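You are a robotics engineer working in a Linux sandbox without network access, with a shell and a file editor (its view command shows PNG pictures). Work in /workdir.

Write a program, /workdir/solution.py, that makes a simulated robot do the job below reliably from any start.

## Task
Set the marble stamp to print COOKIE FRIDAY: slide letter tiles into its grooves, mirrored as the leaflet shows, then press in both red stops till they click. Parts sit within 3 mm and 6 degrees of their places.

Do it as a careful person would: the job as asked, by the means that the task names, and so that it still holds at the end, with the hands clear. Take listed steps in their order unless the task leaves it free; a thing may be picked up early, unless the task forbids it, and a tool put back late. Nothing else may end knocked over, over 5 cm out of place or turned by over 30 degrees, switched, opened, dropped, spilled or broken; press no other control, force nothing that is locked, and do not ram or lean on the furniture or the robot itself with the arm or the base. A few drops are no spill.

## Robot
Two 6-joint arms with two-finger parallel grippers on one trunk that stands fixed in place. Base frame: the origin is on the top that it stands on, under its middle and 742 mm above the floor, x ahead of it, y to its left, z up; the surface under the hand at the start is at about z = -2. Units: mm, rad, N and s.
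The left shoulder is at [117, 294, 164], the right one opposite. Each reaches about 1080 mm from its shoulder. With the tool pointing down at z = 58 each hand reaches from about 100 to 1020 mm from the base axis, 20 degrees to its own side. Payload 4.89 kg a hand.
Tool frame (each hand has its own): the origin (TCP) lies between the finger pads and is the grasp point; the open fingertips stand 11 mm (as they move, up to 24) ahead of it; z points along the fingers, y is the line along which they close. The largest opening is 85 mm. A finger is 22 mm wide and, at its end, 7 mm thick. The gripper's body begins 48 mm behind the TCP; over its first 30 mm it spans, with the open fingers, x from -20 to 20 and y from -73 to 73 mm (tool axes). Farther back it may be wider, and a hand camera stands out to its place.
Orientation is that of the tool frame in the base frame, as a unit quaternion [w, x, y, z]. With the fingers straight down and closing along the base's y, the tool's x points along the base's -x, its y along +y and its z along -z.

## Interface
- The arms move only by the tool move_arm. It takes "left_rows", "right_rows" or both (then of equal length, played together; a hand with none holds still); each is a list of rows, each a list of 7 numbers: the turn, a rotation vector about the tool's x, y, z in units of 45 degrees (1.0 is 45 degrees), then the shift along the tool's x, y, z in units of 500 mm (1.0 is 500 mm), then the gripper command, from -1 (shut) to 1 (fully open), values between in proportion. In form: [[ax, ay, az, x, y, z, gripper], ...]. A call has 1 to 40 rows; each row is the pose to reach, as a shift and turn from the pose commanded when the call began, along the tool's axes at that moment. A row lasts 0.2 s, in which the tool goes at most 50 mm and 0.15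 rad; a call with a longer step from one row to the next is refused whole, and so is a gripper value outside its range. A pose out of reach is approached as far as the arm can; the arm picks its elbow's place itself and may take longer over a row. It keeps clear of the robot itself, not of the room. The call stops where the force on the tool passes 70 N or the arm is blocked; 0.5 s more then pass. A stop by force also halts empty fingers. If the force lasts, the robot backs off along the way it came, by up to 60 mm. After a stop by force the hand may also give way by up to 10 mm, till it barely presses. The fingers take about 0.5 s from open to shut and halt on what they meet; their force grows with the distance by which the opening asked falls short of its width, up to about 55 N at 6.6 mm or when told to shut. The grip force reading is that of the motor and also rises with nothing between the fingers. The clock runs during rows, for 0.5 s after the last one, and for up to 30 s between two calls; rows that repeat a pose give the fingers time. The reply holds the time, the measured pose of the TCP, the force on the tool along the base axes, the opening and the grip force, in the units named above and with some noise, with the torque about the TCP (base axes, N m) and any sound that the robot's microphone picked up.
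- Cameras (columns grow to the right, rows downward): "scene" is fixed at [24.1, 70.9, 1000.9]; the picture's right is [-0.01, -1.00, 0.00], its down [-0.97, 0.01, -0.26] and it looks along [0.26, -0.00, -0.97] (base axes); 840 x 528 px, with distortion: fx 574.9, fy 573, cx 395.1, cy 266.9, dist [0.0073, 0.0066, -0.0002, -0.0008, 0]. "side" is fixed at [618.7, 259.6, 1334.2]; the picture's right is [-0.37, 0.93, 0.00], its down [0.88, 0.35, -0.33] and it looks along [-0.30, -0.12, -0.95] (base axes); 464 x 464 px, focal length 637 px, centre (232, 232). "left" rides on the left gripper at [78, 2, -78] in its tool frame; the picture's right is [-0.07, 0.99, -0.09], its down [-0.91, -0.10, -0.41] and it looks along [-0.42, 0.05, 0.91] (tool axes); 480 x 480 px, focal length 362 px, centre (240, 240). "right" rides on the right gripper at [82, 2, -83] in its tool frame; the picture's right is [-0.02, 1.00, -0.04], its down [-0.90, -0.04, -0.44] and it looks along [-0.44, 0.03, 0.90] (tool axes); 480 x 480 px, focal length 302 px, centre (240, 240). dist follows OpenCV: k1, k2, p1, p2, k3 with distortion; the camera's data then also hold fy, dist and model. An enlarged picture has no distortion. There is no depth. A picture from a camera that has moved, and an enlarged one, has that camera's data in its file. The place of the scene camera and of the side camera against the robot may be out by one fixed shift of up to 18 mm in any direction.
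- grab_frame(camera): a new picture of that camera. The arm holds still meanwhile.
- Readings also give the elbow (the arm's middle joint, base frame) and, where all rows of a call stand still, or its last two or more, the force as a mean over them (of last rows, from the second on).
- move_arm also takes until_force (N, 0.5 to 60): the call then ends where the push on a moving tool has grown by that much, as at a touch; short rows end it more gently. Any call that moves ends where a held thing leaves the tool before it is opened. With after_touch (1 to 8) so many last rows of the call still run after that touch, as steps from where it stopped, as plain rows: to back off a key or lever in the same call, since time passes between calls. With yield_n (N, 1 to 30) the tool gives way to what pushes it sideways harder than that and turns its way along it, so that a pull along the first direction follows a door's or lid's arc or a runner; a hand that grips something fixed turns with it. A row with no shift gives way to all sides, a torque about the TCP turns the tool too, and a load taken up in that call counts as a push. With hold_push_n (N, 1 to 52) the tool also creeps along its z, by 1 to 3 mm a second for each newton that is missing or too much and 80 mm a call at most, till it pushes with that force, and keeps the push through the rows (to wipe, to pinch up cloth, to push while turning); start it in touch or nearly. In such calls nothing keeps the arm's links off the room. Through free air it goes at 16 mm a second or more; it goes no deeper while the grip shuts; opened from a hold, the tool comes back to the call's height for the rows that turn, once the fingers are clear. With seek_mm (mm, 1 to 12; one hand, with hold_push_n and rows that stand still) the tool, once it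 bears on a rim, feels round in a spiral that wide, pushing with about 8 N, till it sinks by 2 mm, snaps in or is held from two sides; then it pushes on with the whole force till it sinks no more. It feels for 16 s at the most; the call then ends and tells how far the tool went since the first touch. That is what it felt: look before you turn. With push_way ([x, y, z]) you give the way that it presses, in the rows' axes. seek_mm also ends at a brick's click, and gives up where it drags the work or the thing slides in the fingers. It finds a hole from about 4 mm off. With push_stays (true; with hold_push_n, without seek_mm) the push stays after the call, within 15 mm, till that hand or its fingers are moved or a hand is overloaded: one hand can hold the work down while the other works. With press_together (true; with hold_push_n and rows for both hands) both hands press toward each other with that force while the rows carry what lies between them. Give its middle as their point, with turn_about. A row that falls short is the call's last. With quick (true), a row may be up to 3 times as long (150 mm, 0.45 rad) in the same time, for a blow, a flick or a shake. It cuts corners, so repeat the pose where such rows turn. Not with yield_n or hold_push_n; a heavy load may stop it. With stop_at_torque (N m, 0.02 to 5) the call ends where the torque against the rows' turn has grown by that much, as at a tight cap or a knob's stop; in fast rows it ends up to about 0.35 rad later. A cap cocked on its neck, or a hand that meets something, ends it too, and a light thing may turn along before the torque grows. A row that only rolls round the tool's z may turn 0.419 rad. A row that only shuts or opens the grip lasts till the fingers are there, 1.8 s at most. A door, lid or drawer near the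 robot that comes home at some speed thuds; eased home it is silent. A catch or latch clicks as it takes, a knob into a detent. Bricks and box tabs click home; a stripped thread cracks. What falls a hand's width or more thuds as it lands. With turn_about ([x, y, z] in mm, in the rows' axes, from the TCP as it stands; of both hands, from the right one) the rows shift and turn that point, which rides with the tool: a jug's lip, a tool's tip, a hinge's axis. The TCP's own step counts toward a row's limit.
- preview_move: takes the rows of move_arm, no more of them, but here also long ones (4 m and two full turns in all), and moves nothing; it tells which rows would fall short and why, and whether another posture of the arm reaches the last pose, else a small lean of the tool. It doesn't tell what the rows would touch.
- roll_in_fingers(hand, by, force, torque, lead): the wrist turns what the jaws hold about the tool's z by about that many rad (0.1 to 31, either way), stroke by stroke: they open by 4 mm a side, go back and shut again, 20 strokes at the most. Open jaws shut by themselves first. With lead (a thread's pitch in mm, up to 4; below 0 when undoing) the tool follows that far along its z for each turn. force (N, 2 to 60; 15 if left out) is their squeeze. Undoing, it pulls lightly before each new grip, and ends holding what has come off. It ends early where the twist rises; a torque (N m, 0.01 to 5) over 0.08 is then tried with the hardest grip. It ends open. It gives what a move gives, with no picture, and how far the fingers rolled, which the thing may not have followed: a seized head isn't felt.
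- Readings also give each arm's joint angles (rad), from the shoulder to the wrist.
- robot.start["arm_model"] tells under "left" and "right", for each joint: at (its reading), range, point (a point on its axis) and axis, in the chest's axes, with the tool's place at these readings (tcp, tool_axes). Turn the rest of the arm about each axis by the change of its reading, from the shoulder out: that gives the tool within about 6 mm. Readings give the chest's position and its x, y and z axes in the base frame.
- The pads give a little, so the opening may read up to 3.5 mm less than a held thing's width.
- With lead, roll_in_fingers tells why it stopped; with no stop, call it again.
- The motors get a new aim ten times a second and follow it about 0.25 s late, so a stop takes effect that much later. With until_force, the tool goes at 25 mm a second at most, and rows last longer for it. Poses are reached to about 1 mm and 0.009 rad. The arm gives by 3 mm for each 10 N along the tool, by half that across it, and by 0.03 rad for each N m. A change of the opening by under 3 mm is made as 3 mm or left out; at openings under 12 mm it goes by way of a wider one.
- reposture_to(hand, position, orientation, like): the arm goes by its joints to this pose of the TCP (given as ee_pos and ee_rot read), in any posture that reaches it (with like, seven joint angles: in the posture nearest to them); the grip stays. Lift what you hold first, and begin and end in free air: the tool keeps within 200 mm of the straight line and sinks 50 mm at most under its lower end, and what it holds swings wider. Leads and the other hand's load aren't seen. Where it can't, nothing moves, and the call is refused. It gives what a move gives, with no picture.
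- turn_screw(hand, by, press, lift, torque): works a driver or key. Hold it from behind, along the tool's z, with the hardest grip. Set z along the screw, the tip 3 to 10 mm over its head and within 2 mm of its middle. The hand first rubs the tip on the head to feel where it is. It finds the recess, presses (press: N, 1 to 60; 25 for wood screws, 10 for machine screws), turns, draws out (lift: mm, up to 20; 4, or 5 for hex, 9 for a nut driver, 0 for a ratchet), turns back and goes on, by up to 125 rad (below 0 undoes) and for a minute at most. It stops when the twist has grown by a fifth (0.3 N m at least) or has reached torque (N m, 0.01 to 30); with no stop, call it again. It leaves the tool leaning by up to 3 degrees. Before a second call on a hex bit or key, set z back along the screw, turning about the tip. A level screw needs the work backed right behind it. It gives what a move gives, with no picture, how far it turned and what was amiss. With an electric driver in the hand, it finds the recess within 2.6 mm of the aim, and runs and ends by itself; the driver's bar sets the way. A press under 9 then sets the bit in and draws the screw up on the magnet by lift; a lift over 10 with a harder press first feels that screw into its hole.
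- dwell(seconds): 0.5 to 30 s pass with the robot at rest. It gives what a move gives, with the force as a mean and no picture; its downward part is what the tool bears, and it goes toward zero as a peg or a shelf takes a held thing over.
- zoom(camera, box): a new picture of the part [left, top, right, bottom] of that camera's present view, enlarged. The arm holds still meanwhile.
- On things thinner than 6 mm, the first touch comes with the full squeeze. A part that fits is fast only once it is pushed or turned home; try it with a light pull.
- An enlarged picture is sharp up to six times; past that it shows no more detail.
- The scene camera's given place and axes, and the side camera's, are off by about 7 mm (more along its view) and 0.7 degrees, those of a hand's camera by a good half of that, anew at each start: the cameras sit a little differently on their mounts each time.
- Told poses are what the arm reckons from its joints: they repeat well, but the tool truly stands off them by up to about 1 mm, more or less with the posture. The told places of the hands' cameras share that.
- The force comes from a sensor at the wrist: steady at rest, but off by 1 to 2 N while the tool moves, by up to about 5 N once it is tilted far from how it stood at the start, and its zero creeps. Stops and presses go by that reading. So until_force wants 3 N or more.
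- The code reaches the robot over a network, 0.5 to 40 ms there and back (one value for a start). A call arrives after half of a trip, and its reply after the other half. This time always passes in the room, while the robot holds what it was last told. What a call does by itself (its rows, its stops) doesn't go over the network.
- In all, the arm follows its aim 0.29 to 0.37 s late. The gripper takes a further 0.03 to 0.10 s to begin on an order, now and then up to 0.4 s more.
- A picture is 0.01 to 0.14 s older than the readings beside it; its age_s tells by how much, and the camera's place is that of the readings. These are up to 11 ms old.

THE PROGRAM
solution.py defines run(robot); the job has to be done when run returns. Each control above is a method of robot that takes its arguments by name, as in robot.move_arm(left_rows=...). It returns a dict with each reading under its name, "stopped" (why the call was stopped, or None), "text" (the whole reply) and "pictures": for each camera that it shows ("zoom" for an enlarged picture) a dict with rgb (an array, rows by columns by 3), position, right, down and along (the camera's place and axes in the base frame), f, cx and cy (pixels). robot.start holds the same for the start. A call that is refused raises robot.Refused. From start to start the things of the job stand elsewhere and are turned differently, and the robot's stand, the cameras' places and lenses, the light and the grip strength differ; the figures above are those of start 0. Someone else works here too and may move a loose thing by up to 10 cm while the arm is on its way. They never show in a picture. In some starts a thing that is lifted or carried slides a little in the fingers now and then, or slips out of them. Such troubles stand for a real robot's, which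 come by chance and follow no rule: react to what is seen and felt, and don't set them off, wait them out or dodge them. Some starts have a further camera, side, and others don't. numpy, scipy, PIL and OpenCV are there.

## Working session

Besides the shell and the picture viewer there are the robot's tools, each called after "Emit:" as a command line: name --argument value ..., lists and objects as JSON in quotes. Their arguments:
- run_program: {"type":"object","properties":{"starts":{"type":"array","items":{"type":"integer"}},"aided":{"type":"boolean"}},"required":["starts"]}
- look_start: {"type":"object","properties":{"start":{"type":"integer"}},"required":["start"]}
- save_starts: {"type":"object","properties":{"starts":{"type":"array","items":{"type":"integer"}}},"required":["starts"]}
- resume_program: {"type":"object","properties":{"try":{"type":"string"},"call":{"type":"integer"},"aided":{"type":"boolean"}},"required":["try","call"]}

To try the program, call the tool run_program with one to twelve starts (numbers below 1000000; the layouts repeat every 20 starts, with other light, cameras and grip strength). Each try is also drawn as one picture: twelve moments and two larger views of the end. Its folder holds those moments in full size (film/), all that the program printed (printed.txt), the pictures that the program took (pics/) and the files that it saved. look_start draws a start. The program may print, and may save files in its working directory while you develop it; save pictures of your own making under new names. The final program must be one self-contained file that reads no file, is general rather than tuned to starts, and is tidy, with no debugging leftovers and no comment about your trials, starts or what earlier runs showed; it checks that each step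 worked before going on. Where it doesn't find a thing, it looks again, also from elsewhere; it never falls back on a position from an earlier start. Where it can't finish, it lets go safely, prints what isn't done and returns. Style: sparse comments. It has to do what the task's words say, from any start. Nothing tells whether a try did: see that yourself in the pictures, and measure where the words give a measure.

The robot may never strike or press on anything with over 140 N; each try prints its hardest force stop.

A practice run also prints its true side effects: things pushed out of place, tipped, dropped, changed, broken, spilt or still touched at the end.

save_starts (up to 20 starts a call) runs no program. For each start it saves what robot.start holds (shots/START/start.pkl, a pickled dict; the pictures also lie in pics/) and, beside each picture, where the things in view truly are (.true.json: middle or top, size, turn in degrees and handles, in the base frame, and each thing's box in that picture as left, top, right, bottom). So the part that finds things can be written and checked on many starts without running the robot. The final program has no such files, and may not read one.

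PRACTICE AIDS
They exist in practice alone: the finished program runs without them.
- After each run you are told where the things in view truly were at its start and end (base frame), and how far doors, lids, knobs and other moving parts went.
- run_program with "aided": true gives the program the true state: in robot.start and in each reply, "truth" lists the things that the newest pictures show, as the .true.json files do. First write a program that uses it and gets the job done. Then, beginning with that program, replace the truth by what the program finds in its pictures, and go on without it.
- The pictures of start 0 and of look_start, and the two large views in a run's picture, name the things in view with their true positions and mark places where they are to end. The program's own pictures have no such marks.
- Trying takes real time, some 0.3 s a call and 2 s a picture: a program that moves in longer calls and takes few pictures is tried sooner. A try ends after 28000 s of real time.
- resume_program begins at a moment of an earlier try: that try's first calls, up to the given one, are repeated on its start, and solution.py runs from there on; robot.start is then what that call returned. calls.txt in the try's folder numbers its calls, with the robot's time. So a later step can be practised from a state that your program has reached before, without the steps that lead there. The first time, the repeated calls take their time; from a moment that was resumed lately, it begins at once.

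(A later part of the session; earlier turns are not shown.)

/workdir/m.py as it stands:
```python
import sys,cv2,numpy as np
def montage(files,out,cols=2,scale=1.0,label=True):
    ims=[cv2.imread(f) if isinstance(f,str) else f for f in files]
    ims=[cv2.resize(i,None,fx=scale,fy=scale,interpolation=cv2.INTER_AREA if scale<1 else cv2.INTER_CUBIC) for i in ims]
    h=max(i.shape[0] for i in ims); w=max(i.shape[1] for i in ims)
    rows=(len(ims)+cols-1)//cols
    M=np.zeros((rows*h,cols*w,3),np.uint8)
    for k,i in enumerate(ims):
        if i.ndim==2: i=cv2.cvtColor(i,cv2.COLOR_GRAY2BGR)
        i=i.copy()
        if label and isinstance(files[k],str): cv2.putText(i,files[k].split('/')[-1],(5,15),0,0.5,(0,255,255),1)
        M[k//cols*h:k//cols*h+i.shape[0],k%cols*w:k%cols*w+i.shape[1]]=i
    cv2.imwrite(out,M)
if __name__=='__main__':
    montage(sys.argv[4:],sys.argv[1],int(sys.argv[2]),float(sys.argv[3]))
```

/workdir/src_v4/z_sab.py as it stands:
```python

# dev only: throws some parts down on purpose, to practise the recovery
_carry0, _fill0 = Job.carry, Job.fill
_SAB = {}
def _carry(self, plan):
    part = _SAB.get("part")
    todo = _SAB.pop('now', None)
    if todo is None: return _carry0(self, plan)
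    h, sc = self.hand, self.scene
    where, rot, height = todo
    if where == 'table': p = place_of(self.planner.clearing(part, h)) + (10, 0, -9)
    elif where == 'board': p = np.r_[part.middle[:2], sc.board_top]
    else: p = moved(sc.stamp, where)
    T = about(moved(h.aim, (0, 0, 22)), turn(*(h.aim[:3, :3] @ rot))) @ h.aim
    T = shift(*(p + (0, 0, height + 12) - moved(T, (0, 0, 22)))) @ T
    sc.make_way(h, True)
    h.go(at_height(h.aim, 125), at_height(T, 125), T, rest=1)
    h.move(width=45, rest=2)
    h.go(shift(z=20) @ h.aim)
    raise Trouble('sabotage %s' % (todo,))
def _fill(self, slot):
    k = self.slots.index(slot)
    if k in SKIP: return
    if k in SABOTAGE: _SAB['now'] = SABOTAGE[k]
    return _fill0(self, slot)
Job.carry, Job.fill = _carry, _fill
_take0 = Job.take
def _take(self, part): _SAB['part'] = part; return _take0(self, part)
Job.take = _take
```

```bash
cd /workdir && cat src/c_scene.py
```

```text
# ---------------------------------------------------------------- the scene

@dataclass(eq=False)
class Part:
    shape: Shape
    pose: np.ndarray
    askew: bool = False

    @property
    def middle(self):
        return moved(self.pose, MIDDLE)


def lying_at(shape, tumble, frame):
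    yaws = np.arange(0, 360 / shape.symmetry if is_upright(tumble) else 360, 15)
    return [(shape, frame @ turn(z=yaw) @ tumble @ shift(*-MIDDLE)) for yaw in np.radians(yaws)]


def located(views, sightings):
    """The mean score of the sightings, and the best of them at the place that they all point to."""
    scores, shapes, poses = zip(*sightings)
    best = np.argmax(scores)
    middle = crossing([(view.eye, moved(pose, MIDDLE)) for view, pose in zip(views, poses)])
    return np.mean(scores), Part(shapes[best], shift(*(middle - moved(poses[best], MIDDLE))) @ poses[best])


def identify(views, options):
    """The likeliest of the ways in which a part may rest at one place, with its score."""
    _, shape, pose = spot(views[0], options, 9, 1.5)
    return located(views, [examine(view, shape, pose, 12) for view in views])


def identify_askew(views, options):
    """The same for a part that leans on something: the pose is tipped till it matches best."""
    for step in (0.3, 0.2, 0.12, 0.06):
        _, shape, pose = spot(views[0], options, 9)
        options = [(shape, about(moved(pose, MIDDLE), turn(*tip)) @ pose)
                   for tip in product((0, -step, step), repeat=3)]
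    return located(views, [spot(view, options, 12) for view in views])


def underside(shape, pose):
    return moved(pose, shape.points)[:, 2].min()


class Scene:
    """What is known of the stamp and the loose parts, and the ways of finding it out."""

    def __init__(self, hands):
        self.hands = hands
        self.stamp, self.measured = None, False
        self.boards, self.loose, self.seated = [], [], []

    @property
    def scale(self):
        return scale_of(self.stamp)

    @property
    def table(self):
        return moved(self.stamp, (0, 0, -STAMP_HEIGHT))[2]

    @property
    def board_top(self):
        return self.table + BOARD_HEIGHT * self.scale

    def over_stamp(self, point, margin=5):
        return (abs(moved(inv(self.stamp), point)[:2]) - margin < (STAMP_X, STAMP_Y)).all()

    def over_board(self, point, margin=0):
        return any(cv2.pointPolygonTest(board[:, :2].astype(np.float32), point[:2].tolist(), True) > -margin
                   for board in self.boards)

    def covers(self, stamp):
        return [slot.shape.bulk(stamp @ slot.pose) for slot in self.seated]

    def obstacles(self, part):
        """Points on the things that the gripper has to miss while it handles the part."""
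        top = list(product(np.linspace(-STAMP_X, STAMP_X, 27), np.linspace(-STAMP_Y, STAMP_Y, 16), [0]))
        trunk = [(x, y, z) for x, y in circle(75, 40) for z in (20, 60, 100)]
        return np.vstack([moved(self.stamp, top), trunk, *[rim_of(board, 6) for board in self.boards],
                          *[moved(other.pose, other.shape.skin) for other in self.loose if other is not part],
                          *[moved(self.stamp @ slot.pose, slot.shape.skin) for slot in self.seated]])

    def make_way(self, hand, fold=False):
        other = next(other for other in self.hands if other is not hand)
        if not other.folds:
            other.park()
        if hand.folds or fold and not other.folds and other.span(place_of(hand.aim)) < 520:
            hand.park()
        if fold:
            other.fold()

    def from_above(self, point, half, distance, sidesteps=(0,), far_hand_first=False):
        """Pictures straight down on the point, and the hand that took them."""
        for hand in sorted(self.hands, key=lambda h: h.span(point), reverse=far_hand_first):
            for yaw in (hand.bearing(point), 0, 0.6 * hand.side):
                over = hand.facing(point, yaw, Hand.PLUMB, distance)
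                goals = [over @ shift(y=sidestep) for sidestep in sidesteps]
                if not hand.keeps_elbow_in(*goals):
                    continue
                self.make_way(hand)
                clear = hand.raised(min(over[2, 3], 320))
                if hand.reaches(clear, *goals):
                    hand.go(clear, goals[0], width=85, rest=2)
                    views = [hand.look(point, half)]
                    for goal in goals[1:]:
                        hand.go(goal, rest=2)
                        views.append(hand.look(point, half))
                    return views, hand
        return [], None

    def find_stamp(self):
        places = [(x, y, STAMP_HEIGHT - 4) for x, y in ((310, 20), (310, 190), (310, -150), (460, 20))]
        if self.measured:
            places = [place_of(self.stamp)] + [(x, y, self.stamp[2, 3]) for x, y, _ in places]
        spread = (9, 9, 0, 0, 0, 0.1, 0 if self.measured else 0.05)
        for middle in np.array(places):
            views, hand = self.from_above(middle, 250, 520)
            if views and self.measured and self.track_stamp(hand.look(place_of(self.stamp), 110)):
                return
            for guess in STAMP.guesses(views[0], middle, 250) if views else ():
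                view = hand.look(place_of(guess), 110)
                sizes = [self.scale / scale_of(guess)] if self.measured else [0.97, 1.03]
                starts = [guess @ turn(z=flip) @ grow(size) for flip in (0, np.pi) for size in sizes]
                fits = [fit(view.without(self.covers(start)), STAMP, start, spread, (3, 2, 1.5, 1), 10)
                        for start in starts]
                pose, support = max(fits, key=second)
                if support > 0.55:
                    self.stamp = pose
                    return
        raise Trouble('the stamp was not found')

    def track_stamp(self, view, *parts):
        view = view.without(self.covers(self.stamp) + [part.shape.bulk(part.pose) for part in parts])
        pose, support = fit(view, STAMP, self.stamp, (3, 3, 0, 0, 0, 0.02, 0), (1.5, 1, 0.7), 8)
        if support > 0.5:
            self.stamp = pose
        return support > 0.5

    def calibrate(self):
        """Looks at the stamp from two sides and touches it, for its size and the cameras' errors."""
        self.measured = False
        self.find_stamp()
        sightings = []
        for hand in sorted(self.hands, key=lambda h: norm(h.aim[:2, 3] - self.stamp[:2, 3])):
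            self.make_way(hand)
            azimuth = hand.azimuth(rigid(self.stamp) @ DOWN)
            one, other = np.clip(np.array([-1, 1]) * hand.side * np.pi / 2, azimuth - 2.8, azimuth + 2.8)
            for yaw, distance, sidestep in ((one, 340, 80), (one, 340, -80), (one, 190, 0),
                                            (other, 340, 0), (other, 190, 0)):
                goal = hand.facing(place_of(self.stamp), yaw, 0, distance) @ shift(y=sidestep)
                if not hand.reaches(goal):
                    continue
                hand.go(goal, width=85, rest=2)
                view = hand.look(place_of(self.stamp), 105)
                pose, _ = fit(view, STAMP, self.stamp, (9, 9, 0, 0, 0, 0.1, 0.05), (3, 2, 1.5), 18)
                pose, support = fit(view, STAMP, pose, (3, 3, 3, 0.02, 0.02, 0.02, 0), (1.2, 0.8))
                if support < 0.5:
                    continue
                told = view.pose @ inv(nudge(hand.camera_error))
                sightings.append((self.hands.index(hand), told, Match(view, STAMP, pose, 0.8)))
                self.reconcile(sightings)
                if distance < 200 and not self.measured:
                    self.touch_stamp(hand)
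                    self.reconcile(sightings)
            if sum(self.hands[k] is hand for k, _, _ in sightings) < 4:
                raise Trouble('the stamp was not seen well enough')
            hand.elbow_room = max(75, hand.side * self.stamp[1, 3] + 25)

    def touch_stamp(self, hand):
        over = placed(hand.aim, moved(self.stamp, (20, 0, 0)) + (0, 0, FINGERTIP + 22))
        hand.go(over, width=0, rest=2)
        if not hand.move(shift(z=-40) @ over, step=2, until_force=4)['stopped']:
            raise Trouble('the stamp was not felt')
        hand.feel(shift(z=-1) @ hand.aim)
        self.stamp, self.measured = at_height(self.stamp, hand.pose[2, 3] - FINGERTIP), True
        hand.go(shift(z=60) @ over)

    def reconcile(self, sightings):
        start = self.stamp

        def errors(values):
            cameras, wobbles = values[7:19].reshape(2, 6), values[19:].reshape(-1, 6)
            return [match.errors(match.view.pose @ inv(told @ nudge(cameras[k] + wobble)) @ varied(start, values))
                    for (k, told, match), wobble in zip(sightings, wobbles)]

        spread = np.r_[20, 20, 0 if self.measured else 6, 0, 0, 0.2, 0.1,
                       np.tile(np.repeat([4, 0.007], 3), 2),
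                       np.tile(np.repeat([0.3, 0.001], 3), len(sightings))]
        values = np.zeros(len(spread))
        values[7:19] = np.concatenate([hand.camera_error for hand in self.hands])
        for softness in (10, 1, 0.3, 0.2):
            values = solve(lambda v: np.concatenate(errors(v)), values, spread, softness)
        values[19:] = 0
        D('recon', S(varied(start, values)), (values[7:19].reshape(2, 6) * [1, 1, 1, 1e3, 1e3, 1e3]).round(1).tolist(), 'worst %.2f' % max(np.percentile(abs(misses), 90) for misses in errors(values)))
        if max(np.percentile(abs(misses), 90) for misses in errors(values)) > 2.5:
            raise Trouble('the views of the stamp disagree')
        self.stamp = varied(start, values)
        for hand, error in zip(self.hands, values[7:19].reshape(2, 6)):
            hand.camera_error = error

    def find_boards(self):
        self.boards = []
        for side in (-1, 1):
            middle = np.array([self.stamp[0, 3] - 40, self.stamp[1, 3] + 250 * side, self.board_top])
            for view in self.from_above(middle, 270, 520)[0]:
                board = brown_square(view, middle, BOARD_SIDE * self.scale)
                D('board', board is None or board.mean(0).round())
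                if board is not None:
                    self.boards.append(board)
                    self.survey(board.mean(0), 120)

    def survey(self, place, half, missing=None):
        """Notes the parts near the place; only the missing one is also looked for on its other faces."""
        middle = np.array([*place[:2], self.board_top + MIDDLE[2]])
        views, _ = self.from_above(middle, half + 25, 420, (-55, 55))
        return self.note(views, middle, half, missing) if views else []

    def note(self, views, middle, half, missing):
        """Gives the things that may be the missing part, though they match it poorly, with their scores."""
        self.loose = [part for part in self.loose if norm((part.middle - middle)[:2]) > half - 15]
        clear, doubts = views[0].without(self.covers(self.stamp)), []
        for shapes in ([STOP], list(TILES.values())):
            for blob in blobs(clear, shapes[0].tone, middle, half):
                place = self.resting_place(clear, blob)
                ring = place + np.column_stack([circle(15, 8), np.zeros(8)])
                if (any(norm(part.middle - place) < 13 for part in self.loose)
                        or not all(view.shows(view.project(ring)).all() for view in views)):
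                    continue
                score, part = self.recognise(views, shapes, shift(*place) @ grow(self.scale), missing)
                D('note', place.round(), '%.2f' % score, *((part.shape.name, part.middle.round(1), np.degrees(np.arccos(np.clip(unit(part.pose[2, :3])[2], -1, 1))).round(), 'askew' * part.askew) if part else ()))
                if part and part.askew and score < 0.8:
                    doubts.append((score, part))
                elif part and all(norm(other.middle - part.middle) > 12 for other in self.loose):
                    self.loose.append(part)
        return doubts

    def recognise(self, views, shapes, frame, missing):
        score, part = identify(views, sum((lying_at(shape, turn(), frame) for shape in shapes), []))
        tumbles, needed = missing.tumbles if missing in shapes else [], 0.65
        if tumbles and (missing is STOP or score < needed):
            lying = [identify(views, lying_at(missing, tumble, frame)) for tumble in tumbles]
            score, part = max((score, part), *lying, key=first)
            needed = 0.65 if missing is STOP else 0.86
        if score > needed and self.may_lie_at(part.middle):
            return score, self.levelled(part)
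        if tumbles:
            score, part = max((identify_askew(views, lying_at(missing, tumble, frame))
                               for tumble in [turn(), *tumbles]), key=first)
            if score > 0.66 and self.may_lie_at(part.middle):
                return score, Part(missing, part.pose, askew=True)
        return 0.0, None

    def resting_place(self, view, blob):
        """Where the middle of a part that is seen at the blob would be."""
        on_stamp, on_board, on_table = (view.meet(view.project(blob), level + MIDDLE[2])
                                        for level in (self.stamp[2, 3] - 3, self.board_top, self.table))
        return on_stamp if self.over_stamp(on_stamp) else on_board if self.over_board(on_board) else on_table

    def may_lie_at(self, point):
        """Leaves out the ground behind the stamp, where the leaflet stands with its pictures of parts."""
        low, high = self.table + 3, self.board_top + 25
        if self.over_stamp(point):
            high = self.stamp[2, 3] + 32
        if self.over_stamp(point, -3):
            low = self.stamp[2, 3] - GROOVE_DEPTH
        x, y, _ = point - place_of(self.stamp)
        return (low < point[2] < high and (x < 105 or abs(y) > 170 and self.over_board(point, 110))
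                and all(norm(moved(self.stamp, slot.middle) - point) > 12 for slot in self.seated))

    def levelled(self, part):
        """Sets the part down on the surface that it most nearly rests on."""
        levels = [self.table, self.board_top]
        if self.over_stamp(part.middle):
            levels += [self.stamp[2, 3], self.stamp[2, 3] - GROOVE_DEPTH * self.scale]
        foot = part.pose[2, 3] if is_upright(part.pose) else underside(part.shape, part.pose)
        drop = min((level - foot for level in levels), key=abs)
        return Part(part.shape, shift(z=drop if abs(drop) < 8 else 0) @ part.pose)

    def confirm(self, hand, part):
        """Looks closely at a part under the hand and corrects its pose."""
        view = hand.look(part.middle, 30)
        score, shape, pose = examine(view, part.shape, part.pose, 11, 0.7)
        nearer = ranged(view, shape, pose)
        if abs(nearer[2, 3] - part.pose[2, 3]) > 2:
            score, shape, pose = examine(view, shape, nearer, 3, 0.7)
        if score < 0.55 or shape is not part.shape:
            raise Trouble(f'the {part.shape.name} is not where it was')
        twins = [pose @ turn(z=2 * np.pi * k / shape.symmetry) for k in range(shape.symmetry)]
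        pose = min(twins, key=lambda twin: angle_between(twin, part.pose))
        if angle_between(pose, part.pose) > 0.4:
            raise Trouble(f'the {part.shape.name} is turned another way')
        if shape is STOP and is_upright(pose) and pose[2, 3] < self.table + PEG_LENGTH / 2:
            # With no room under it for its peg, the stop stands on its head.
            pose = pose @ shift(z=STOP_HEIGHT) @ turn(y=np.pi)
        rise, part.pose = pose[2, 3] - part.pose[2, 3], pose
        if abs(rise) > 2.5:
            D('stale', rise.round(1))
            raise StalePlan

    def search(self, shape, places):
        """Surveys the places, the boards and then the whole top, till one more such part is known."""
        known = [part.middle for part in self.loose if part.shape is shape]
        all_over = [place_of(self.stamp) + (x, y, 0) for y in (0, -190, 190, -380, 380) for x in (-140, 30)]
        for stage in ([*places, *[board.mean(0) for board in self.boards]], all_over):
            doubts = []
            for k, place in enumerate(stage):
                if any(norm((place - earlier)[:2]) < 30 for earlier in stage[:k]):
                    continue
                doubts += self.survey(place, 130, shape)
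                for part in self.loose:
                    if part.shape is shape and all(norm(part.middle - other) > 12 for other in known):
                        return part
            for _, part in sorted(doubts, key=first, reverse=True):
                if all(norm(part.middle - other.middle) > 12 for other in self.loose):
                    self.loose.append(part)
                    return part
        raise Trouble(f'no {shape.name} was found')

    def find(self, shape):
        known = [part for part in self.loose if part.shape is shape] or [self.search(shape, [])]
        return min(known, key=lambda part: norm(part.middle - place_of(self.stamp)))

    def find_again(self, part, *places):
        self.loose = [other for other in self.loose if other is not part]
        return self.search(part.shape, places)
```

```bash
cd /workdir && cat src/d_job.py
```

```text
# ---------------------------------------------------------------- planning

GRIP_LAG = 4.0
TIPPING, TIPPING_SPANS = np.pi / 6, (430, 455, 480, 505)


@dataclass
class Plan:
    """A way to take a part: its pose, the tool's pose in that frame, and where the tool goes next."""
    pose: np.ndarray
    grip: np.ndarray
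    onward: list
    cost: float = 0.0

    @property
    def tool(self):
        return self.pose @ self.grip


def clearance(tool, opening, points):
    """How near the gripper and its camera come to any of the points."""
    x, y, z = moved(inv(tool), points).T
    boxes = [(0, 11, opening / 2 + 7.5, FINGERTIP), (0, 7.5, opening / 2 + 15, 17),
             (0, 15, opening / 2 + 27, -2), (0, 21, 60, -30), (0, 38, 60, -75), (80, 25, 20, -72)]
    return min(np.max([abs(x - middle) - wide, abs(y) - deep, z - front], 0).min()
               for middle, wide, deep, front in boxes)


def width_in(grip, shape):
    x, y, z = moved(inv(grip), shape.skin).T
    return 2 * abs(y[(abs(x) < 12.5) & (z < FINGERTIP + 1.5)]).max()


def flip_of(grip):
    return 0.0 if grip[1, 1] > 0 else np.pi


def stances(part):
    """The part's frames in which y is level, each with how far it is tipped about y."""
    for quarter in range(4):
        twist = turn(z=quarter * np.pi / 2)
        x, y, z = unit((part.pose @ twist)[2, :3])
        if abs(y) < 0.3:
            yield twist, np.arctan2(x, z) % (2 * np.pi)


class Planner:
    def __init__(self, scene):
        self.scene = scene
        self.blocked, self.visited = [], []

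    def grip(self, lag, flip, lean=0.0, stance=np.eye(4), deeper=0.0):
        """The tool's pose in a part's frame; leaning fingers take it higher up, to spare their corners."""
        hold = shift(lag, 0, FINGERTIP - 1.5 + 8 * abs(lean) - deeper) @ turn(z=flip) @ DOWN
        return shift(*MIDDLE) @ stance @ grow(1 / self.scene.scale) @ turn(y=lean) @ hold

    def lifted(self, tool):
        return at_height(tool, max(self.scene.stamp[2, 3] + 31 + FINGERTIP, tool[2, 3] + 20))

    def lookout(self, slot, grip):
        """From here the camera sees both the held part and the way into its groove."""
        x, z = (ENTRY_X, 12) if not flip_of(grip) else (HOLE_X - 3, 24) if slot.shape is STOP else (HOLE_X + 5, 12)
        return self.scene.stamp @ shift(x, slot.pose[1, 3], z) @ grip

    def pusher(self, flip):
        """The pose of the shut fingers against a tile's back, in the tile's frame."""
        behind = shift(FINGER_WIDTH / 2, 0, FINGERTIP + 3.5) @ turn(z=flip) @ DOWN
        return shift(PITCH / 2) @ grow(1 / self.scene.scale) @ behind

    def route(self, start, slot, grip):
        """From a pick round the front of the stamp to the lookout, and home."""
        stamp, lookout = self.scene.stamp, self.lookout(slot, grip)
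        if self.scene.over_stamp(place_of(start)):
            early, late = place_of(start), place_of(lookout)
        elif moved(inv(stamp), place_of(start))[0] < STAMP_X:
            early, late = moved(stamp, [(-70, -70, 0), (70, -70, 0)])
        else:
            late = moved(stamp, (STAMP_X + 15, slot.pose[1, 3], 0))
            early = (place_of(start) + late) / 2
        way = [start, placed(start, early), placed(lookout, late), lookout]
        return [at_height(pose, self.lifted(start)[2, 3]) for pose in way] + [lookout, stamp @ slot.pose @ grip]

    def seatings(self, part, slot, hand):
        shape = part.shape
        if part.askew:
            return
        if shape is STOP and not is_upright(part.pose):
            for twist, tilt in stances(part):
                pose, grip = part.pose @ twist, self.grip(2, np.pi, TIPPING)
                if tilt < 2 and self.has_room(hand, pose @ grip, part):
                    yield Plan(pose, grip, self.route(pose @ grip, slot, grip))
            return
        lags, leans = ([GRIP_LAG], [0, 0.25]) if shape is STOP else ([2, -2, 5, -5], [0, 0.25, -0.25])
        for k, flip, lag, lean in product(range(shape.symmetry), (0, np.pi), lags, leans):
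            pose, grip = part.pose @ turn(z=2 * np.pi * k / shape.symmetry), self.grip(lag, flip, lean)
            cost = 40 * abs(lean) + 0.05 * abs(lag - 1) + (5 * (flip == 0) if shape is STOP else 0.2 * (flip != 0))
            if is_upright(pose):
                yield Plan(pose, grip, self.route(pose @ grip, slot, grip), cost)

    def pushes(self, part, slot, hand):
        """Ways to come down on a tile that already stands in its groove."""
        farthest = (HOLE_X if part.askew else ENTRY_X + 6) - slot.pose[0, 3]
        for k, flip in product(range(part.shape.symmetry), (0, np.pi)):
            pose, home = part.pose @ turn(z=2 * np.pi * k / part.shape.symmetry), self.scene.stamp @ slot.pose
            x, y, z = moved(inv(home), place_of(pose))
            if -5 < x < farthest and abs(y) < 4 and abs(z) < 3.5 and angle_between(pose, home) < 0.2:
                grip = self.grip(GRIP_LAG, flip)
                yield Plan(at_height(pose, home[2, 3]), grip, [home @ grip])

    def has_room(self, hand, tool, part):
        """Whether the tool may lean this far: only away from its arm, on the near side of the stamp."""
        place, back = place_of(tool), -tool[:3, 2]
        return (abs(wrap(np.arctan2(back[1], back[0]) - hand.bearing(place))) < 0.7
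                and place[0] < 290 and abs(place[1] - self.scene.stamp[1, 3]) < 170
                and clearance(tool, 28, self.scene.obstacles(part)) > 3)

    def set_on_table(self, shape, pose):
        return shift(z=self.scene.table + 0.5 - underside(shape, pose)) @ pose

    def tippings(self, part, slot, hand):
        """Ways to give a lying part a quarter turn toward upright."""
        for twist, tilt in stances(part):
            grip = self.grip(2, np.pi, TIPPING, twist @ turn(y=tilt - np.pi / 2))
            tool = part.pose @ grip
            if (not part.askew and 1 < tilt < 3.5 and width_in(grip, part.shape) < 21
                    and self.has_room(hand, tool, part)):
                tipped = part.pose @ about(MIDDLE, twist @ turn(y=np.pi / 2) @ inv(twist))
                end = self.set_on_table(part.shape, tipped) @ grip
                yield Plan(part.pose, grip, [shift(z=25) @ tool, shift(z=25) @ end, end])

    def clearing(self, part):
        """A free place on the table where a hand can tip the part; its x shows the way that the tool leans."""
        points = self.scene.obstacles(part)
        leans = [turn(y=lean) @ shift(z=FINGERTIP) @ DOWN for lean in (np.pi / 2 - TIPPING, -TIPPING)]
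        rated = []
        for hand, x, span, swing in product(self.scene.hands, range(150, 260, 20), TIPPING_SPANS, (0, 0.35, -0.35)):
            y = hand.base[1] - hand.side * np.sqrt(span ** 2 - (x - hand.base[0]) ** 2)
            place = np.array([x, y, self.scene.table + 9])
            frame = shift(*place) @ turn(z=hand.bearing(place) + swing)
            gaps = [clearance(frame @ lean, 28, points) for lean in leans]
            room = min(norm((points - place)[:, :2], axis=1).min() / 2 - 10, *gaps, 16)
            visits = sum(norm((place - old)[:2]) < 25 for old in self.visited)
            rated.append((room - 5 * abs(swing) - span / 50 - 5 * visits, frame))
        D('clearing', *(lambda r: ('%.1f' % (r[0] + 8.6), place_of(r[1]).round(), np.degrees(heading(r[1])).round()))(max(rated, key=first)))
        return max(rated, key=first)[1]

    def removals(self, part, slot, hand):
        """Ways to take a part, however it lies, to the clearing."""
        clearing, upright = self.clearing(part), is_upright(part.pose)
        for (twist, tilt), flip, lag, lean in product(stances(part), (0, np.pi), (0, 6, -6), (0, 0.3, TIPPING)):
            stance = twist @ turn(y=tilt)
            grip = self.grip(lag, flip, lean, stance, 0 if upright and not part.askew else 3)
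            yaw = heading(clearing) - heading(part.pose @ stance) + (np.pi if 0.5 < tilt < 3.5 else 0)
            pose = shift(*(place_of(clearing) - part.middle)) @ about(part.middle, turn(z=yaw)) @ part.pose
            end = self.set_on_table(part.shape, pose) @ grip
            high = self.lifted(part.pose @ grip)
            yield Plan(part.pose, grip, [high, at_height(end, high[2, 3]), end],
                       20 * lean + 0.1 * abs(lag) + 0.3 * width_in(grip, part.shape))

    def approach(self, hand, tool):
        z, hover = np.clip(hand.aim[2, 3], CRUISE, 320), tool @ shift(z=-28)
        return [hand.raised(z), at_height(hover, z), hover]

    def ranked(self, part, hand, plans, least_gap):
        scene, rated = self.scene, []
        points = scene.obstacles(part)
        open_ground = [board.mean(0) for board in scene.boards] + [place_of(scene.stamp)]
        for plan in plans:
            tool, end = plan.tool, plan.onward[-1]
            yaws = [hand.coordinates(pose)[5] for pose in (tool, end)]
            gap = clearance(tool, width_in(plan.grip, part.shape) + 6, points)
            if (max(abs(yaws[0] - hand.azimuth(tool)), abs(yaws[1] - hand.azimuth(end))) > 2.97
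                    or not 222 < hand.span(moved(tool, WRIST)) < 900 or gap < least_gap
                    or not hand.keeps_elbow_in(at_height(tool, CRUISE))):
                continue
            overhang = min(norm((place_of(tool @ hand.mount) - place)[:2]) for place in open_ground)
            failures = sum(norm(place_of(tool) - place_of(old)) < 4 and abs(tool[:3, 1] @ old[:3, 1]) > 0.9
                           for old in self.blocked)
            rated.append((plan.cost + 3 * max(0, 2 - gap) + max(0, overhang - 90) / 15
                          + 0.3 * abs(yaws[0] - yaws[1]) + 8 * failures, plan))
        return [plan for _, plan in sorted(rated, key=first)]

    def choose(self, ways, part, slot, least_gap=-1.5):
        """The hand and the best of the ways that it can follow, if any."""
        near, far = sorted(self.scene.hands, key=lambda hand: hand.span(part.middle))
        options = [(hand, self.ranked(part, hand, ways(part, slot, hand), least_gap)) for hand in (near, far)]
        for leaning, (hand, plans), fold in product((False, True), options, (False, True)):
            plans = [plan for plan in plans if (plan.tool[2, 2] > -0.98) == leaning]
            if not plans or fold and hand is near and not leaning:
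                continue
            self.scene.make_way(hand, fold)
            for plan in plans[:12]:
                if hand.reaches(*self.approach(hand, plan.tool), plan.tool, *plan.onward):
                    D('plan', ways.__name__, hand.name, 'cost %.1f' % plan.cost, place_of(plan.grip).round(1), flip_of(plan.grip) > 0, 'lean %.2f' % np.arccos(min(1, -plan.tool[2, 2])))
                    return hand, plan
        return None


# ---------------------------------------------------------------- the job

class Job:
    def __init__(self, robot):
        readings = dict(robot.start)
        self.mishaps = (Trouble, robot.Refused)
        self.hands = [Hand(robot, name, readings) for name in ('left', 'right')]
        self.scene = Scene(self.hands)
        self.planner = Planner(self.scene)
        self.hand, self.grip, self.taken_at = self.hands[0], None, None
        self.slots = [Part(TILES[letter], shift(GROOVE_END + (k + 0.5) * PITCH, y, -GROOVE_DEPTH))
                      for word, y in zip(WORDS, (GROOVE_Y, -GROOVE_Y)) for k, letter in enumerate(word[::-1])]
        self.slots += [Part(STOP, shift(HOLE_X, y, -GROOVE_DEPTH)) for y in (GROOVE_Y, -GROOVE_Y)]

    def work(self):
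        self.prepare()
        D('parts', ''.join(sorted(p.shape.name[-1] for p in self.scene.loose)))
        for slot in self.slots:
            self.fill(slot)
        self.inspect()

    def prepare(self):
        for _ in range(4):
            try:
                for hand in self.hands:
                    hand.go(hand.raised(340))
                self.scene.calibrate()
                return self.scene.find_boards()
            except self.mishaps:
                continue
        raise Trouble('the stamp could not be measured')

    def fill(self, slot):
        scene, part, lost, failures = self.scene, None, False, 0
        self.planner = Planner(scene)
        for _ in range(20):
            D('=== fill', slot.shape.name)
            try:
                if lost:
                    self.recover(part, failures % 2 == 0)
                part, lost = scene.find(slot.shape), False
                if self.advance(part, slot):
                    scene.loose.remove(part)
                    scene.seated.append(slot)
                    return
            except StalePlan:
                continue
            except self.mishaps:
                lost, failures = part is not None, failures + 1
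                if failures > 8:
                    raise
        raise Trouble(f'the {slot.shape.name} would not go in')

    def advance(self, part, slot):
        """Takes the part a step nearer to its slot; tells whether it sits there now."""
        planner, home = self.planner, moved(self.scene.stamp, slot.middle)
        if slot.shape is STOP and self.hand.clicked and norm(part.middle - home) < 6:
            return self.check(part, slot, 3)
        if slot.shape is not STOP and self.hover(part, planner.choose(planner.pushes, part, slot, -4)):
            return self.slide(part, slot)
        plan = self.hover(part, planner.choose(planner.seatings, part, slot))
        if plan:
            self.take(part)
            self.carry(plan)
            self.lower(part, slot, plan.grip)
            return self.press(part, slot) if slot.shape is STOP else self.slide(part, slot)
        plan = self.hover(part, planner.choose(planner.tippings, part, slot)
                          or planner.choose(planner.removals, part, slot, -8))
        if not plan:
            raise Trouble(f'the {part.shape.name} is out of reach')
        self.take(part)
        self.set_down(*plan.onward)
        planner.visited.append(place_of(plan.onward[-1]))
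        self.scene.find_again(part, planner.visited[-1])
        return False

    def hover(self, part, choice):
        if not choice:
            return None
        hand, plan = choice
        self.hand, self.grip, part.pose = hand, plan.grip, plan.pose
        hand.go(*self.planner.approach(hand, plan.tool), rest=2,
                width=width_in(plan.grip, part.shape) + (14 if part.askew else 6))
        if not part.askew:
            self.scene.confirm(hand, part)
        return plan

    def take(self, part):
        hand, tool, free = self.hand, part.pose @ self.grip, self.hand.force
        if hand.move(tool @ shift(z=-20), tool @ shift(z=20 * part.askew), step=4, until_force=6)['stopped']:
            self.planner.blocked.append(tool)
            if not part.askew and norm(place_of(hand.pose) - place_of(tool)) > 3:
                raise Trouble(f'the fingers do not get round the {part.shape.name}')
            hand.move(hand.aim @ shift(z=-2.5 if part.askew else -0.5))
        hand.close()
        if self.scene.over_stamp(part.middle):
            self.loosen(part, free)

    def loosen(self, part, free):
        """Draws a part from under the lips of a groove, and makes sure that the stamp does not come along."""
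        hand, stamp = self.hand, self.scene.stamp
        x, _, z = moved(inv(stamp), place_of(part.pose))
        if part.shape is not STOP and is_upright(part.pose) and z < -GROOVE_DEPTH / 2:
            hand.move(shift(*np.clip(ENTRY_X + 2 - x, 0, 25) * stamp[:3, 0]) @ hand.aim, step=4)
        low = hand.aim
        if (free - hand.feel(shift(z=10) @ low, step=3))[2] > 2.5:
            hand.move(low, step=3)
            raise Trouble(f'the {part.shape.name} is fast in the stamp')

    def set_down(self, *way):
        hand, self.taken_at = self.hand, None
        hand.go(*way[:-1], shift(z=16) @ way[-1], step=25)
        hand.move(shift(z=-10) @ way[-1], step=2, until_force=4)
        hand.release()
        hand.go(hand.aim @ shift(z=-40))

    def carry(self, plan):
        hand, self.taken_at = self.hand, self.hand.aim
        hand.go(self.planner.lifted(hand.aim), *plan.onward[1:-1], step=25, rest=2)

    def take_aim(self, part, grip):
        """Sees from the lookout how the part sits in the fingers, and where the stamp is."""
        hand, expected = self.hand, self.hand.pose @ inv(grip)
        view = hand.look(moved(expected, MIDDLE), 26).crop(moved(expected, MIDDLE), 26, 10)
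        square = part.shape is not STOP
        pose, support = fit(view, part.shape, expected, (0.5, 0.5, 0.3, 0.004, 0.004, 0.01 * square, 0), slack=2.5)
        if support < 0.6 or norm(change_of(inv(expected) @ pose)[[0, 2]]) > 1.1:
            spread = (0.5 if square else 0.1, 0.5, 4, 0.004, 0.05 * square, 0, 0)
            fits = [fit(view, part.shape, expected @ shift(z=-sag), spread, (1.5, 1.2, 1, 0.6), 2) for sag in (0, 3, 7)]
            pose, support = max(fits, key=second)
        if support < 0.5 or not hand.holding:
            raise Trouble(f'the {part.shape.name} has slipped')
        self.grip = inv(pose) @ hand.pose
        if not self.scene.track_stamp(hand.look(moved(self.scene.stamp, (45, 0, 0)), 62), Part(part.shape, pose)):
            raise Trouble('the stamp has moved')

    def lower(self, part, slot, grip):
        """Feels a tile into the mouth of its groove, or a stop into its hole, and lets go."""
        hand = self.hand
        if slot.shape is STOP:
            x, heights, trial, last = HOLE_X, (24, 8), 2.0, 1.3
            offsets = [(0, 0), (0, 0), *circle(1.2, 6), *circle(2.2, 8)]
        else:
            x, heights, trial, last = ENTRY_X, (12, 8), 3.5, 0.3
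            offsets = [(0, 0), (2, 0), (2, 0.7), (2, -0.7), (2, 1.4), (2, -1.4)]
        hand.clicked = False
        for offset in offsets:
            self.take_aim(part, grip)
            pose = self.scene.stamp @ shift(x, slot.pose[1, 3], -GROOVE_DEPTH) @ shift(*offset)
            above = [pose @ shift(z=z) @ self.grip for z in heights]
            free = hand.feel(*above, step=8)
            if (hand.feel(pose @ shift(z=trial) @ self.grip, step=2.5) - free)[2] < 3.2 or hand.clicked:
                break
            hand.go(above[0], self.planner.lookout(slot, self.grip), step=8, rest=2)
        else:
            raise Trouble(f'the {part.shape.name} does not go in')
        if not hand.holding:
            raise Trouble(f'the {part.shape.name} has slipped')
        hand.move(pose @ shift(z=last) @ self.grip)
        part.pose, self.taken_at = pose, None
        hand.release()

    def slide(self, part, slot):
        """Pushes a tile along its groove with the shut fingers, till it is felt to bear on something."""
        hand, home, pusher = self.hand, self.scene.stamp @ slot.pose, self.planner.pusher(flip_of(self.grip))
        way, back = moved(inv(home), place_of(part.pose))[0], unit(home[:3, 0])
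        hand.go(home @ shift(way + 7, 0, 5) @ pusher, step=15)
        hand.move(width=0, rest=1)
        # The force reading depends on the way of the last move, so its zero is taken after a step forward.
        forces = [hand.feel(home @ shift(way + 3, 0, 3) @ pusher) @ back]
        for left in [*np.arange(way - 6, 3, -14)[:2], *np.arange(way - 50, 8, -30), *np.arange(2, -4.5, -1)]:
            forces.append(hand.feel(home @ shift(left) @ pusher, step=5 if len(forces) < 3 else 10) @ back)
            part.pose = home @ shift(left)
            if forces[-1] > np.median(forces[:-1]) + 1.3:
                break
        D('slid', '%.0f' % left, np.round(forces, 1))
        hand.go(shift(*3 * back) @ hand.aim, shift(*3 * back) @ shift(z=25) @ hand.aim, step=15)
        if left > 2:
            raise Trouble(f'the {part.shape.name} sticks')
        hand.go(shift(z=60) @ home @ self.planner.grip(GRIP_LAG, flip_of(pusher)), width=25, rest=2)
        return self.check(part, slot, 1.8)

    def press(self, part, slot):
        hand = self.hand
        top = rigid(part.pose @ shift(z=STOP_HEIGHT)) @ shift(GRIP_LAG, 0, FINGERTIP) @ turn(z=flip_of(self.grip)) @ DOWN
        hand.go(hand.aim @ shift(z=-20), shift(z=9) @ top)
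        free = hand.feel(width=0)
        goal = shift(z=-2) @ top
        for _ in range(14):
            force = hand.feel(goal, step=3) - free
            if hand.clicked or force[2] > 54:
                break
            goal = shift(*0.15 * force[:2], -2.5) @ goal
        hand.go(shift(z=10) @ top, step=10)
        hand.go(shift(z=50) @ top, width=25, rest=2)
        if not hand.clicked:
            raise Trouble('the stop did not click')
        return self.check(part, slot, 3)

    def misfit(self, view, slot):
        """How far the part is seen from its slot, and its pose."""
        home = self.scene.stamp @ slot.pose
        score, shape, pose = max((examine(view, slot.shape, home, slack) for slack in (1, 5)), key=first)
        fits = score > 0.5 and shape is slot.shape and (shape is STOP or angle_between(pose, home) < 0.1)
        D('seat', slot.shape.name, shape.name[-1], '%.2f' % score, change_of(inv(home) @ pose)[[0, 1, 5]].round(2))
        return norm(place_of(pose) - place_of(home)) if fits else np.inf, pose

    def check(self, part, slot, tolerance):
        scene = self.scene
        part.pose = scene.stamp @ slot.pose
        view = self.hand.look(moved(scene.stamp, (slot.pose[0, 3], 0, 0)), 75)
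        if scene.track_stamp(view, part) and self.misfit(view, slot)[0] < tolerance:
            return True
        for view in scene.from_above(place_of(scene.stamp), 100, 280)[0]:
            if scene.track_stamp(view, part):
                miss, pose = self.misfit(view, slot)
                if miss < np.inf:
                    part.pose = pose
                    return miss < tolerance
        raise Trouble(f'the {slot.shape.name} is not in its place')

    def inspect(self):
        scene, unsure = self.scene, self.slots
        for far_hand_first in (False, True):
            for view in scene.from_above(place_of(scene.stamp), 100, 280, (0,), far_hand_first)[0]:
                if scene.track_stamp(view):
                    unsure = [slot for slot in unsure if self.misfit(view, slot)[0] > 3]
            if not unsure:
                return
        scene.seated = [slot for slot in self.slots if slot not in unsure]

    def let_go(self):
        """Puts back what the hand carries and draws clear; tells whether it carried something."""
        hand, start = self.hand, self.taken_at
        hand.move(rest=2)
        if hand.holding and start is not None:
            self.set_down(self.planner.lifted(hand.aim), self.planner.lifted(start), start)
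            return True
        self.taken_at = None
        if hand.holding:
            hand.release()
        hand.go(hand.aim @ shift(z=-40))
        return False

    def recover(self, part, repeated):
        """Finds the part anew; one that keeps failing at one place probably does not lie as it seems to."""
        places = [moved(self.hand.pose, (0, 0, FINGERTIP)), part.middle]
        if self.let_go():
            places.reverse()
        self.scene.find_stamp()
        found = self.scene.find_again(part, *places)
        found.askew |= repeated and norm(found.middle - part.middle) < 8

    def withdraw(self):
        steps = [self.let_go] if self.hand.holding else []
        for step in steps + [hand.park for hand in sorted(self.hands, key=lambda hand: hand.aim[2, 3])]:
            try:
                step()
            except self.mishaps as trouble:
                print('While drawing back:', trouble)


def run(robot):
    job = Job(robot)
    try:
        job.work()
    except job.mishaps as trouble:
        print('Stopped:', trouble)
    job.withdraw()
    missing = [slot.shape.name for slot in job.slots if slot not in job.scene.seated]
    print('Not done: ' + ', '.join(missing) if missing else 'Done: all tiles are set and both stops have clicked.')
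```

```bash
cd /workdir && cat src/y_log.py src/z_sab.py; cat dev/ed.py dev/lg.py dev/t12.py tr.sh; ls; ls runs 2>/dev/null | tail -5
```

```text
def S(p): return '%s yaw %.2f s %.4f lean %s' % (place_of(p).round(2), np.degrees(heading(p)), scale_of(p), np.degrees(lean_of(p))[:2].round(1))
import pickle, traceback, sys
_LOG = []; _TXT = []; _CALLS = [0]; _TRUTH = {}
def D(*a): _TXT.append('[%d] ' % _CALLS[0] + ' '.join(str(x) for x in a))
def _who(k=2):
    f = sys._getframe(k); o = []
    while f and len(o) < 2:
        if f.f_code.co_name not in ('<listcomp>', 'examine', 'reaches', '_move', '_go', 'move', 'go', 'feel', '<lambda>', '<genexpr>'): o.append(f.f_code.co_name)
        f = f.f_back
    return '<'.join(o)
_look0, _fit0, _move0, _reach0, _run0 = Hand.look, fit, Hand.move, Hand.reaches, run
def _look(self, point, half):
    v = _look0(self, point, half); _CALLS[0] += 1
    _LOG.append(dict(kind='view', rgb=v.rgb.astype(np.uint8), id=id(v.rgb), keep=None, pose=v.pose, f=v.focal, c=v.centre, tool=self.pose, width=self.width, hand=self.name, fix=self.camera_error.copy(), point=np.array(point), half=half, who=_who(), fits=[], call=_CALLS[0], truth=_TRUTH.get(_CALLS[0])))
    return v
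def fit(v, shape, pose, *a, **k):
    r = _fit0(v, shape, pose, *a, **k)
    i = next(i for i in range(len(_LOG) - 1, -1, -1) if _LOG[i]['pose'] is v.pose)
    _LOG[i]['fits'].append(dict(name=getattr(shape, 'name', 'stamp'), start=pose, pose=r[0], support=r[1], args=(a, k), blind=np.packbits(v.blind), who=_who()))
    d = change_of(inv(rigid(pose)) @ rigid(r[0]))
    if 'identify' not in _who() and 'ranged' not in _who(): D('fit', i, _who(), getattr(shape, 'name', 'stamp'), 'sup %.2f' % r[1], 'd', d[:3].round(2), np.degrees(d[3:]).round(1), '->', place_of(r[0]).round(1), '%.1f' % np.degrees(heading(r[0])))
    return r
_exam0 = examine
def examine(*a, **k):
    r = _exam0(*a, **k)
    if 'identify' not in _who(): D('exam', _who(), r[1].name, '%.2f' % r[0], S(r[2]))
    return r
np.set_printoptions(suppress=True, linewidth=200)
def _move(self, *g, **k):
    goal = g[-1] if g else self.aim
    r = _move0(self, *g, **k); d = change_of(inv(rigid(goal)) @ self.pose)
    D('mv', self.name[0], _who(), 't', r['clock'], place_of(goal).round(1), 'e', d[:3].round(2), (d[3:] * 1000).round(0), 'F', r[self.name + '_contact_force'], 'M', r[self.name + '_moment'], 'w', self.width, r['stopped'] or '', r.get('heard', ''))
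    return r
class _Robot:
    def __init__(s, r): s.r, s.start, s.Refused = r, r.start, r.Refused
    def __getattr__(s, n):
        def f(**k):
            if n != 'zoom': _CALLS[0] += 1
            try: r = getattr(s.r, n)(**k)
            except s.Refused as e: D('REFUSED', n, e); raise
            if n == 'zoom': _TRUTH[_CALLS[0] + 1] = r.get('truth')
            if n == 'preview_move' and any('short' in x for x in r): D('short', _who(), r['text'][:300].replace('\n', ' '))
            return r
        return f
Hand.look, Hand.move = _look, _move
def _init(self, *a): Exception.__init__(self, *a); D('TROUBLE', _who(), *a)
Trouble.__init__ = _init
def run(robot):
    try: _run0(_Robot(robot))
    except Exception: print(traceback.format_exc()[-700:])
    pickle.dump(_LOG, open('log.pkl', 'wb')); open('trace.txt', 'w').write('\n'.join(_TXT) + '\n')
    n = [sum(' fit %d take_aim<' % i in t for t in _TXT) for i in range(len(_LOG))]
    if max(n, default=0) > 1: print('wide fits', [i for i in range(len(n)) if n[i] > 1])
    print('\n'.join([t[:130] for t in _TXT if ('TROUBLE' in t or 'REFUSED' in t) and 'sabotage' not in t][:6]))

# dev only: lets parts fall on purpose, to practise the recovery
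_carry0, _fill0 = Job.carry, Job.fill
_SAB = {}; _RNG = np.random.default_rng()
def _carry(self, plan):
    if not _SAB.pop('now', None): return _carry0(self, plan)
    h = self.hand
    poses = h.path([self.planner.lifted(h.aim), *plan.onward[1:-1]], 25, 0.145)
    k = int(_RNG.integers(1, len(poses) + 1))
    h.go(*poses[:k])
    h.move(*poses[k:k + 2], width=25)
    h.move(width=8, rest=2)
    raise Trouble('sabotage %d/%d at %s' % (k, len(poses), place_of(h.pose).round()))
def _fill(self, slot):
    k = self.slots.index(slot)
    _SAB['now'] = k in DROP
    n0 = len(_TXT)
    try: _fill0(self, slot)
    except self.mishaps as e:
        print('FAILED', k, _TXT[n0][:6], e); raise
    finally:
        T = _TXT[n0:]
        print(_TXT[n0].split()[0] + slot.shape.name[-1] + ':' + ''.join(t.split()[2][0] if t.split()[1] == 'plan' else '' if t.split()[1] != 'TROUBLE' else '*' if 'sabotage' in t else '(%s)' % t.split()[2].split('<')[0] for t in T), end=' ')
Job.carry, Job.fill = _carry, _fill
def sub(f,a,b):
    f='/workdir/src/'+f; t=open(f).read(); assert t.count(a)==1,(f,a,t.count(a)); open(f,'w').write(t.replace(a,b))
def between(f,a,b,new):
    f='/workdir/src/'+f; t=open(f).read(); i=t.index(a); j=t.index(b,i); open(f,'w').write(t[:i]+new+t[j:])
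import sys,pickle,glob,time; sys.path[:0]=['.','src']
import numpy as np
np.set_printoptions(suppress=True,linewidth=200)
exec(''.join(open(f).read() for f in sorted(glob.glob('src/[a-m]_*.py'))))
from m import montage
def S(p): return '%s yaw %.2f s %.4f lean %s'%(place_of(p).round(2),np.degrees(heading(p)),scale_of(p),np.degrees(lean_of(p))[:2].round(1))
def rundir(n): return glob.glob('runs/%03d_start%s'%(int(str(n).split('/')[0]),(str(n).split('/')+['*'])[1]))[0]
def load(n): return pickle.load(open(rundir(n)+'/log.pkl','rb'))
def V(e): return View(e['rgb'],e['pose'],e['f'],e['c']).without([moved(e['tool'],b) for b in finger_bodies(e['width'])])
def SH(n): return STAMP if n=='stamp' else STOP if 'stop' in n else TILES[n[-1]]
def over(v,items,txt=''):
    im=np.clip(v.rgb,0,255).astype(np.uint8)[:,:,::-1].copy()
    cs,_=cv2.findContours(v.blind,1,1); cv2.drawContours(im,cs,-1,(255,0,255),1)
    for sh,pose in items:
        d=sh.edges(v,pose); q=v.project(moved(pose,d[:,:3]))
        for q in q[v.shows(q)]: cv2.circle(im,tuple(int(a) for a in np.round(q*16)),10,(0,0,255) if sh is not STOP else (0,255,0),-1,cv2.LINE_AA,4)
    cv2.putText(im,txt,(3,16),0,.6,(0,255,255),2); return im
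if __name__=='__main__':
    L=load(sys.argv[1]); ims=[]
    idx=eval('np.r_[%s]'%sys.argv[2]) if sys.argv[2][0] in '-0123456789' else [i for i,e in enumerate(L) if sys.argv[2] in e['who']]
    for i in idx:
        if i>=len(L): break
        e=L[i]; F=e['fits']; v=V(e)
        st=[f for f in F if f['name']=='stamp']; F=[f for f in F if f['name']!='stamp']+([max(st,key=lambda f:f['support'])] if st else [])
        if F and F[-1]['blind'].size*8==v.blind.size: v.blind=np.unpackbits(F[-1]['blind']).reshape(v.blind.shape)
        ims.append(over(v,[(SH(f['name']),f['pose']) for f in F],'%d %s %s'%(i%len(L),e['who'][:12],' '.join('%s %.2f'%(f['name'][-1],f['support']) for f in F[-2:]))))
    montage(ims,'v/a.png',int(sys.argv[3]) if len(sys.argv)>3 else 4,float(sys.argv[4]) if len(sys.argv)>4 else .7)
from lg import *
def D(*a): pass
def scene_of(p):
    sc=Scene([]); sc.stamp=p['stamp']; sc.boards=p['boards']; sc.seated=[Part(STOP if l=='stop' else TILES[l],q) for l,q in p['seated']]; return sc
tilt=lambda q:round(np.degrees(np.arccos(np.clip(unit(q.pose[2,:3])[2],-1,1))))
if __name__=='__main__':
  n=0
  for fn in sorted(sum((glob.glob('v/pairs/%s*'%a) for a in sys.argv[1:]),[])):
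    p=pickle.load(open(fn,'rb')); sc=scene_of(p); views=[V(e) for e in p['views']]
    o=p['odd'][0]['name'] if p['odd'] else 'letter k tile'; miss=STOP if 'stop' in o else TILES[o.split()[1].upper()]
    doubts=sc.note(views,p['point'],p['half'],miss); out=[]
    for s,q in [(1,q) for q in sc.loose]+doubts:
        t=min(p['truth'],key=lambda t:norm(np.array(t['centre'])-q.middle)); hit=norm(np.array(t['centre'])-q.middle)<9
        if hit and s==1 and not q.askew and abs(tilt(q)-t['tilt'])<6 and (q.shape is STOP and 'stop' in t['name'] or q.shape.name[-1].lower()==t['name'].split()[1]): n+=1
        elif hit or q.shape.name[-1] not in 'LTU' or tilt(q): out.append('%s %s t%d %s%s true %s'%(q.shape.name[-1],q.middle.round(),tilt(q),'askew'*q.askew,' %.2f'%s*(s<1),(t['name'].split()[1],t['tilt']) if hit else None))
    for t in p['truth']:
        c=np.array(t['centre'])
        if norm(c[:2]-p['point'][:2])<p['half']-35 and all(norm(c-q.middle)>9 for q in sc.loose) and all(norm(moved(sc.stamp,s.middle)-c)>8 for s in sc.seated): out.append('MISS %s t%d'%(t['name'].split()[1],t['tilt']))
    if out: print(fn[8:-4],' | '.join(out),flush=True)
  print(n,'right')
#!/bin/bash
# tr.sh run start from to [width] [filter-out]
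awk -F'[][]' -v a=$3 -v b=$4 '$2>=a && $2<=b' /workdir/runs/$(printf %03d $1)_start$2/trace.txt | grep -vE "${6:-^$}|note.* 0\.[0-3][0-9]|=== fill" | sed -E 's/ M \[[^]]*\]//; s/ t [0-9.]+ / /; s/ +/ /g; s/\[ /[/g; s/ hand would fall short//; s/; another posture.*//; s/; no clear posture.*//; s/the arm would meet//' | cut -c1-${5:-150}
build.sh
dev
m.py
pics
runs
shots
solution.py
src
src_v1
src_v2
src_v3
src_v4
start0
tr.sh
v
023_start108
024_start103
024_start108
024_start109
024_start110
```

```bash
cd /workdir && sed -i 's/^from m import montage/def D(*a): pass\nfrom m import montage/' dev/lg.py && time OMP_NUM_THREADS=1 python3 dev/t12.py 016 024 2>&1 | cut -c1-220 | tail -40
```

```text
016-14_0397 p [ 139. -114.    1.] t0  true ('stop', 90)
Traceback (most recent call last):
  File "/workdir/dev/t12.py", line 15, in <module>
    elif hit or q.shape.name[-1] not in 'LTU' or tilt(q): out.append('%s %s t%d %s%s true %s'%(q.shape.name[-1],q.middle.round(),tilt(q),'askew'*q.askew,' %.2f'%s*(s<1),(t['name'].split()[1],t['tilt']) if hit else None))
                                                                                                                                                         ~~~~~~~~~^^~~~~
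TypeError: can't multiply sequence by non-int of type 'numpy.bool'
real	1m24.271s
user	1m30.279s
sys	0m1.634s
```

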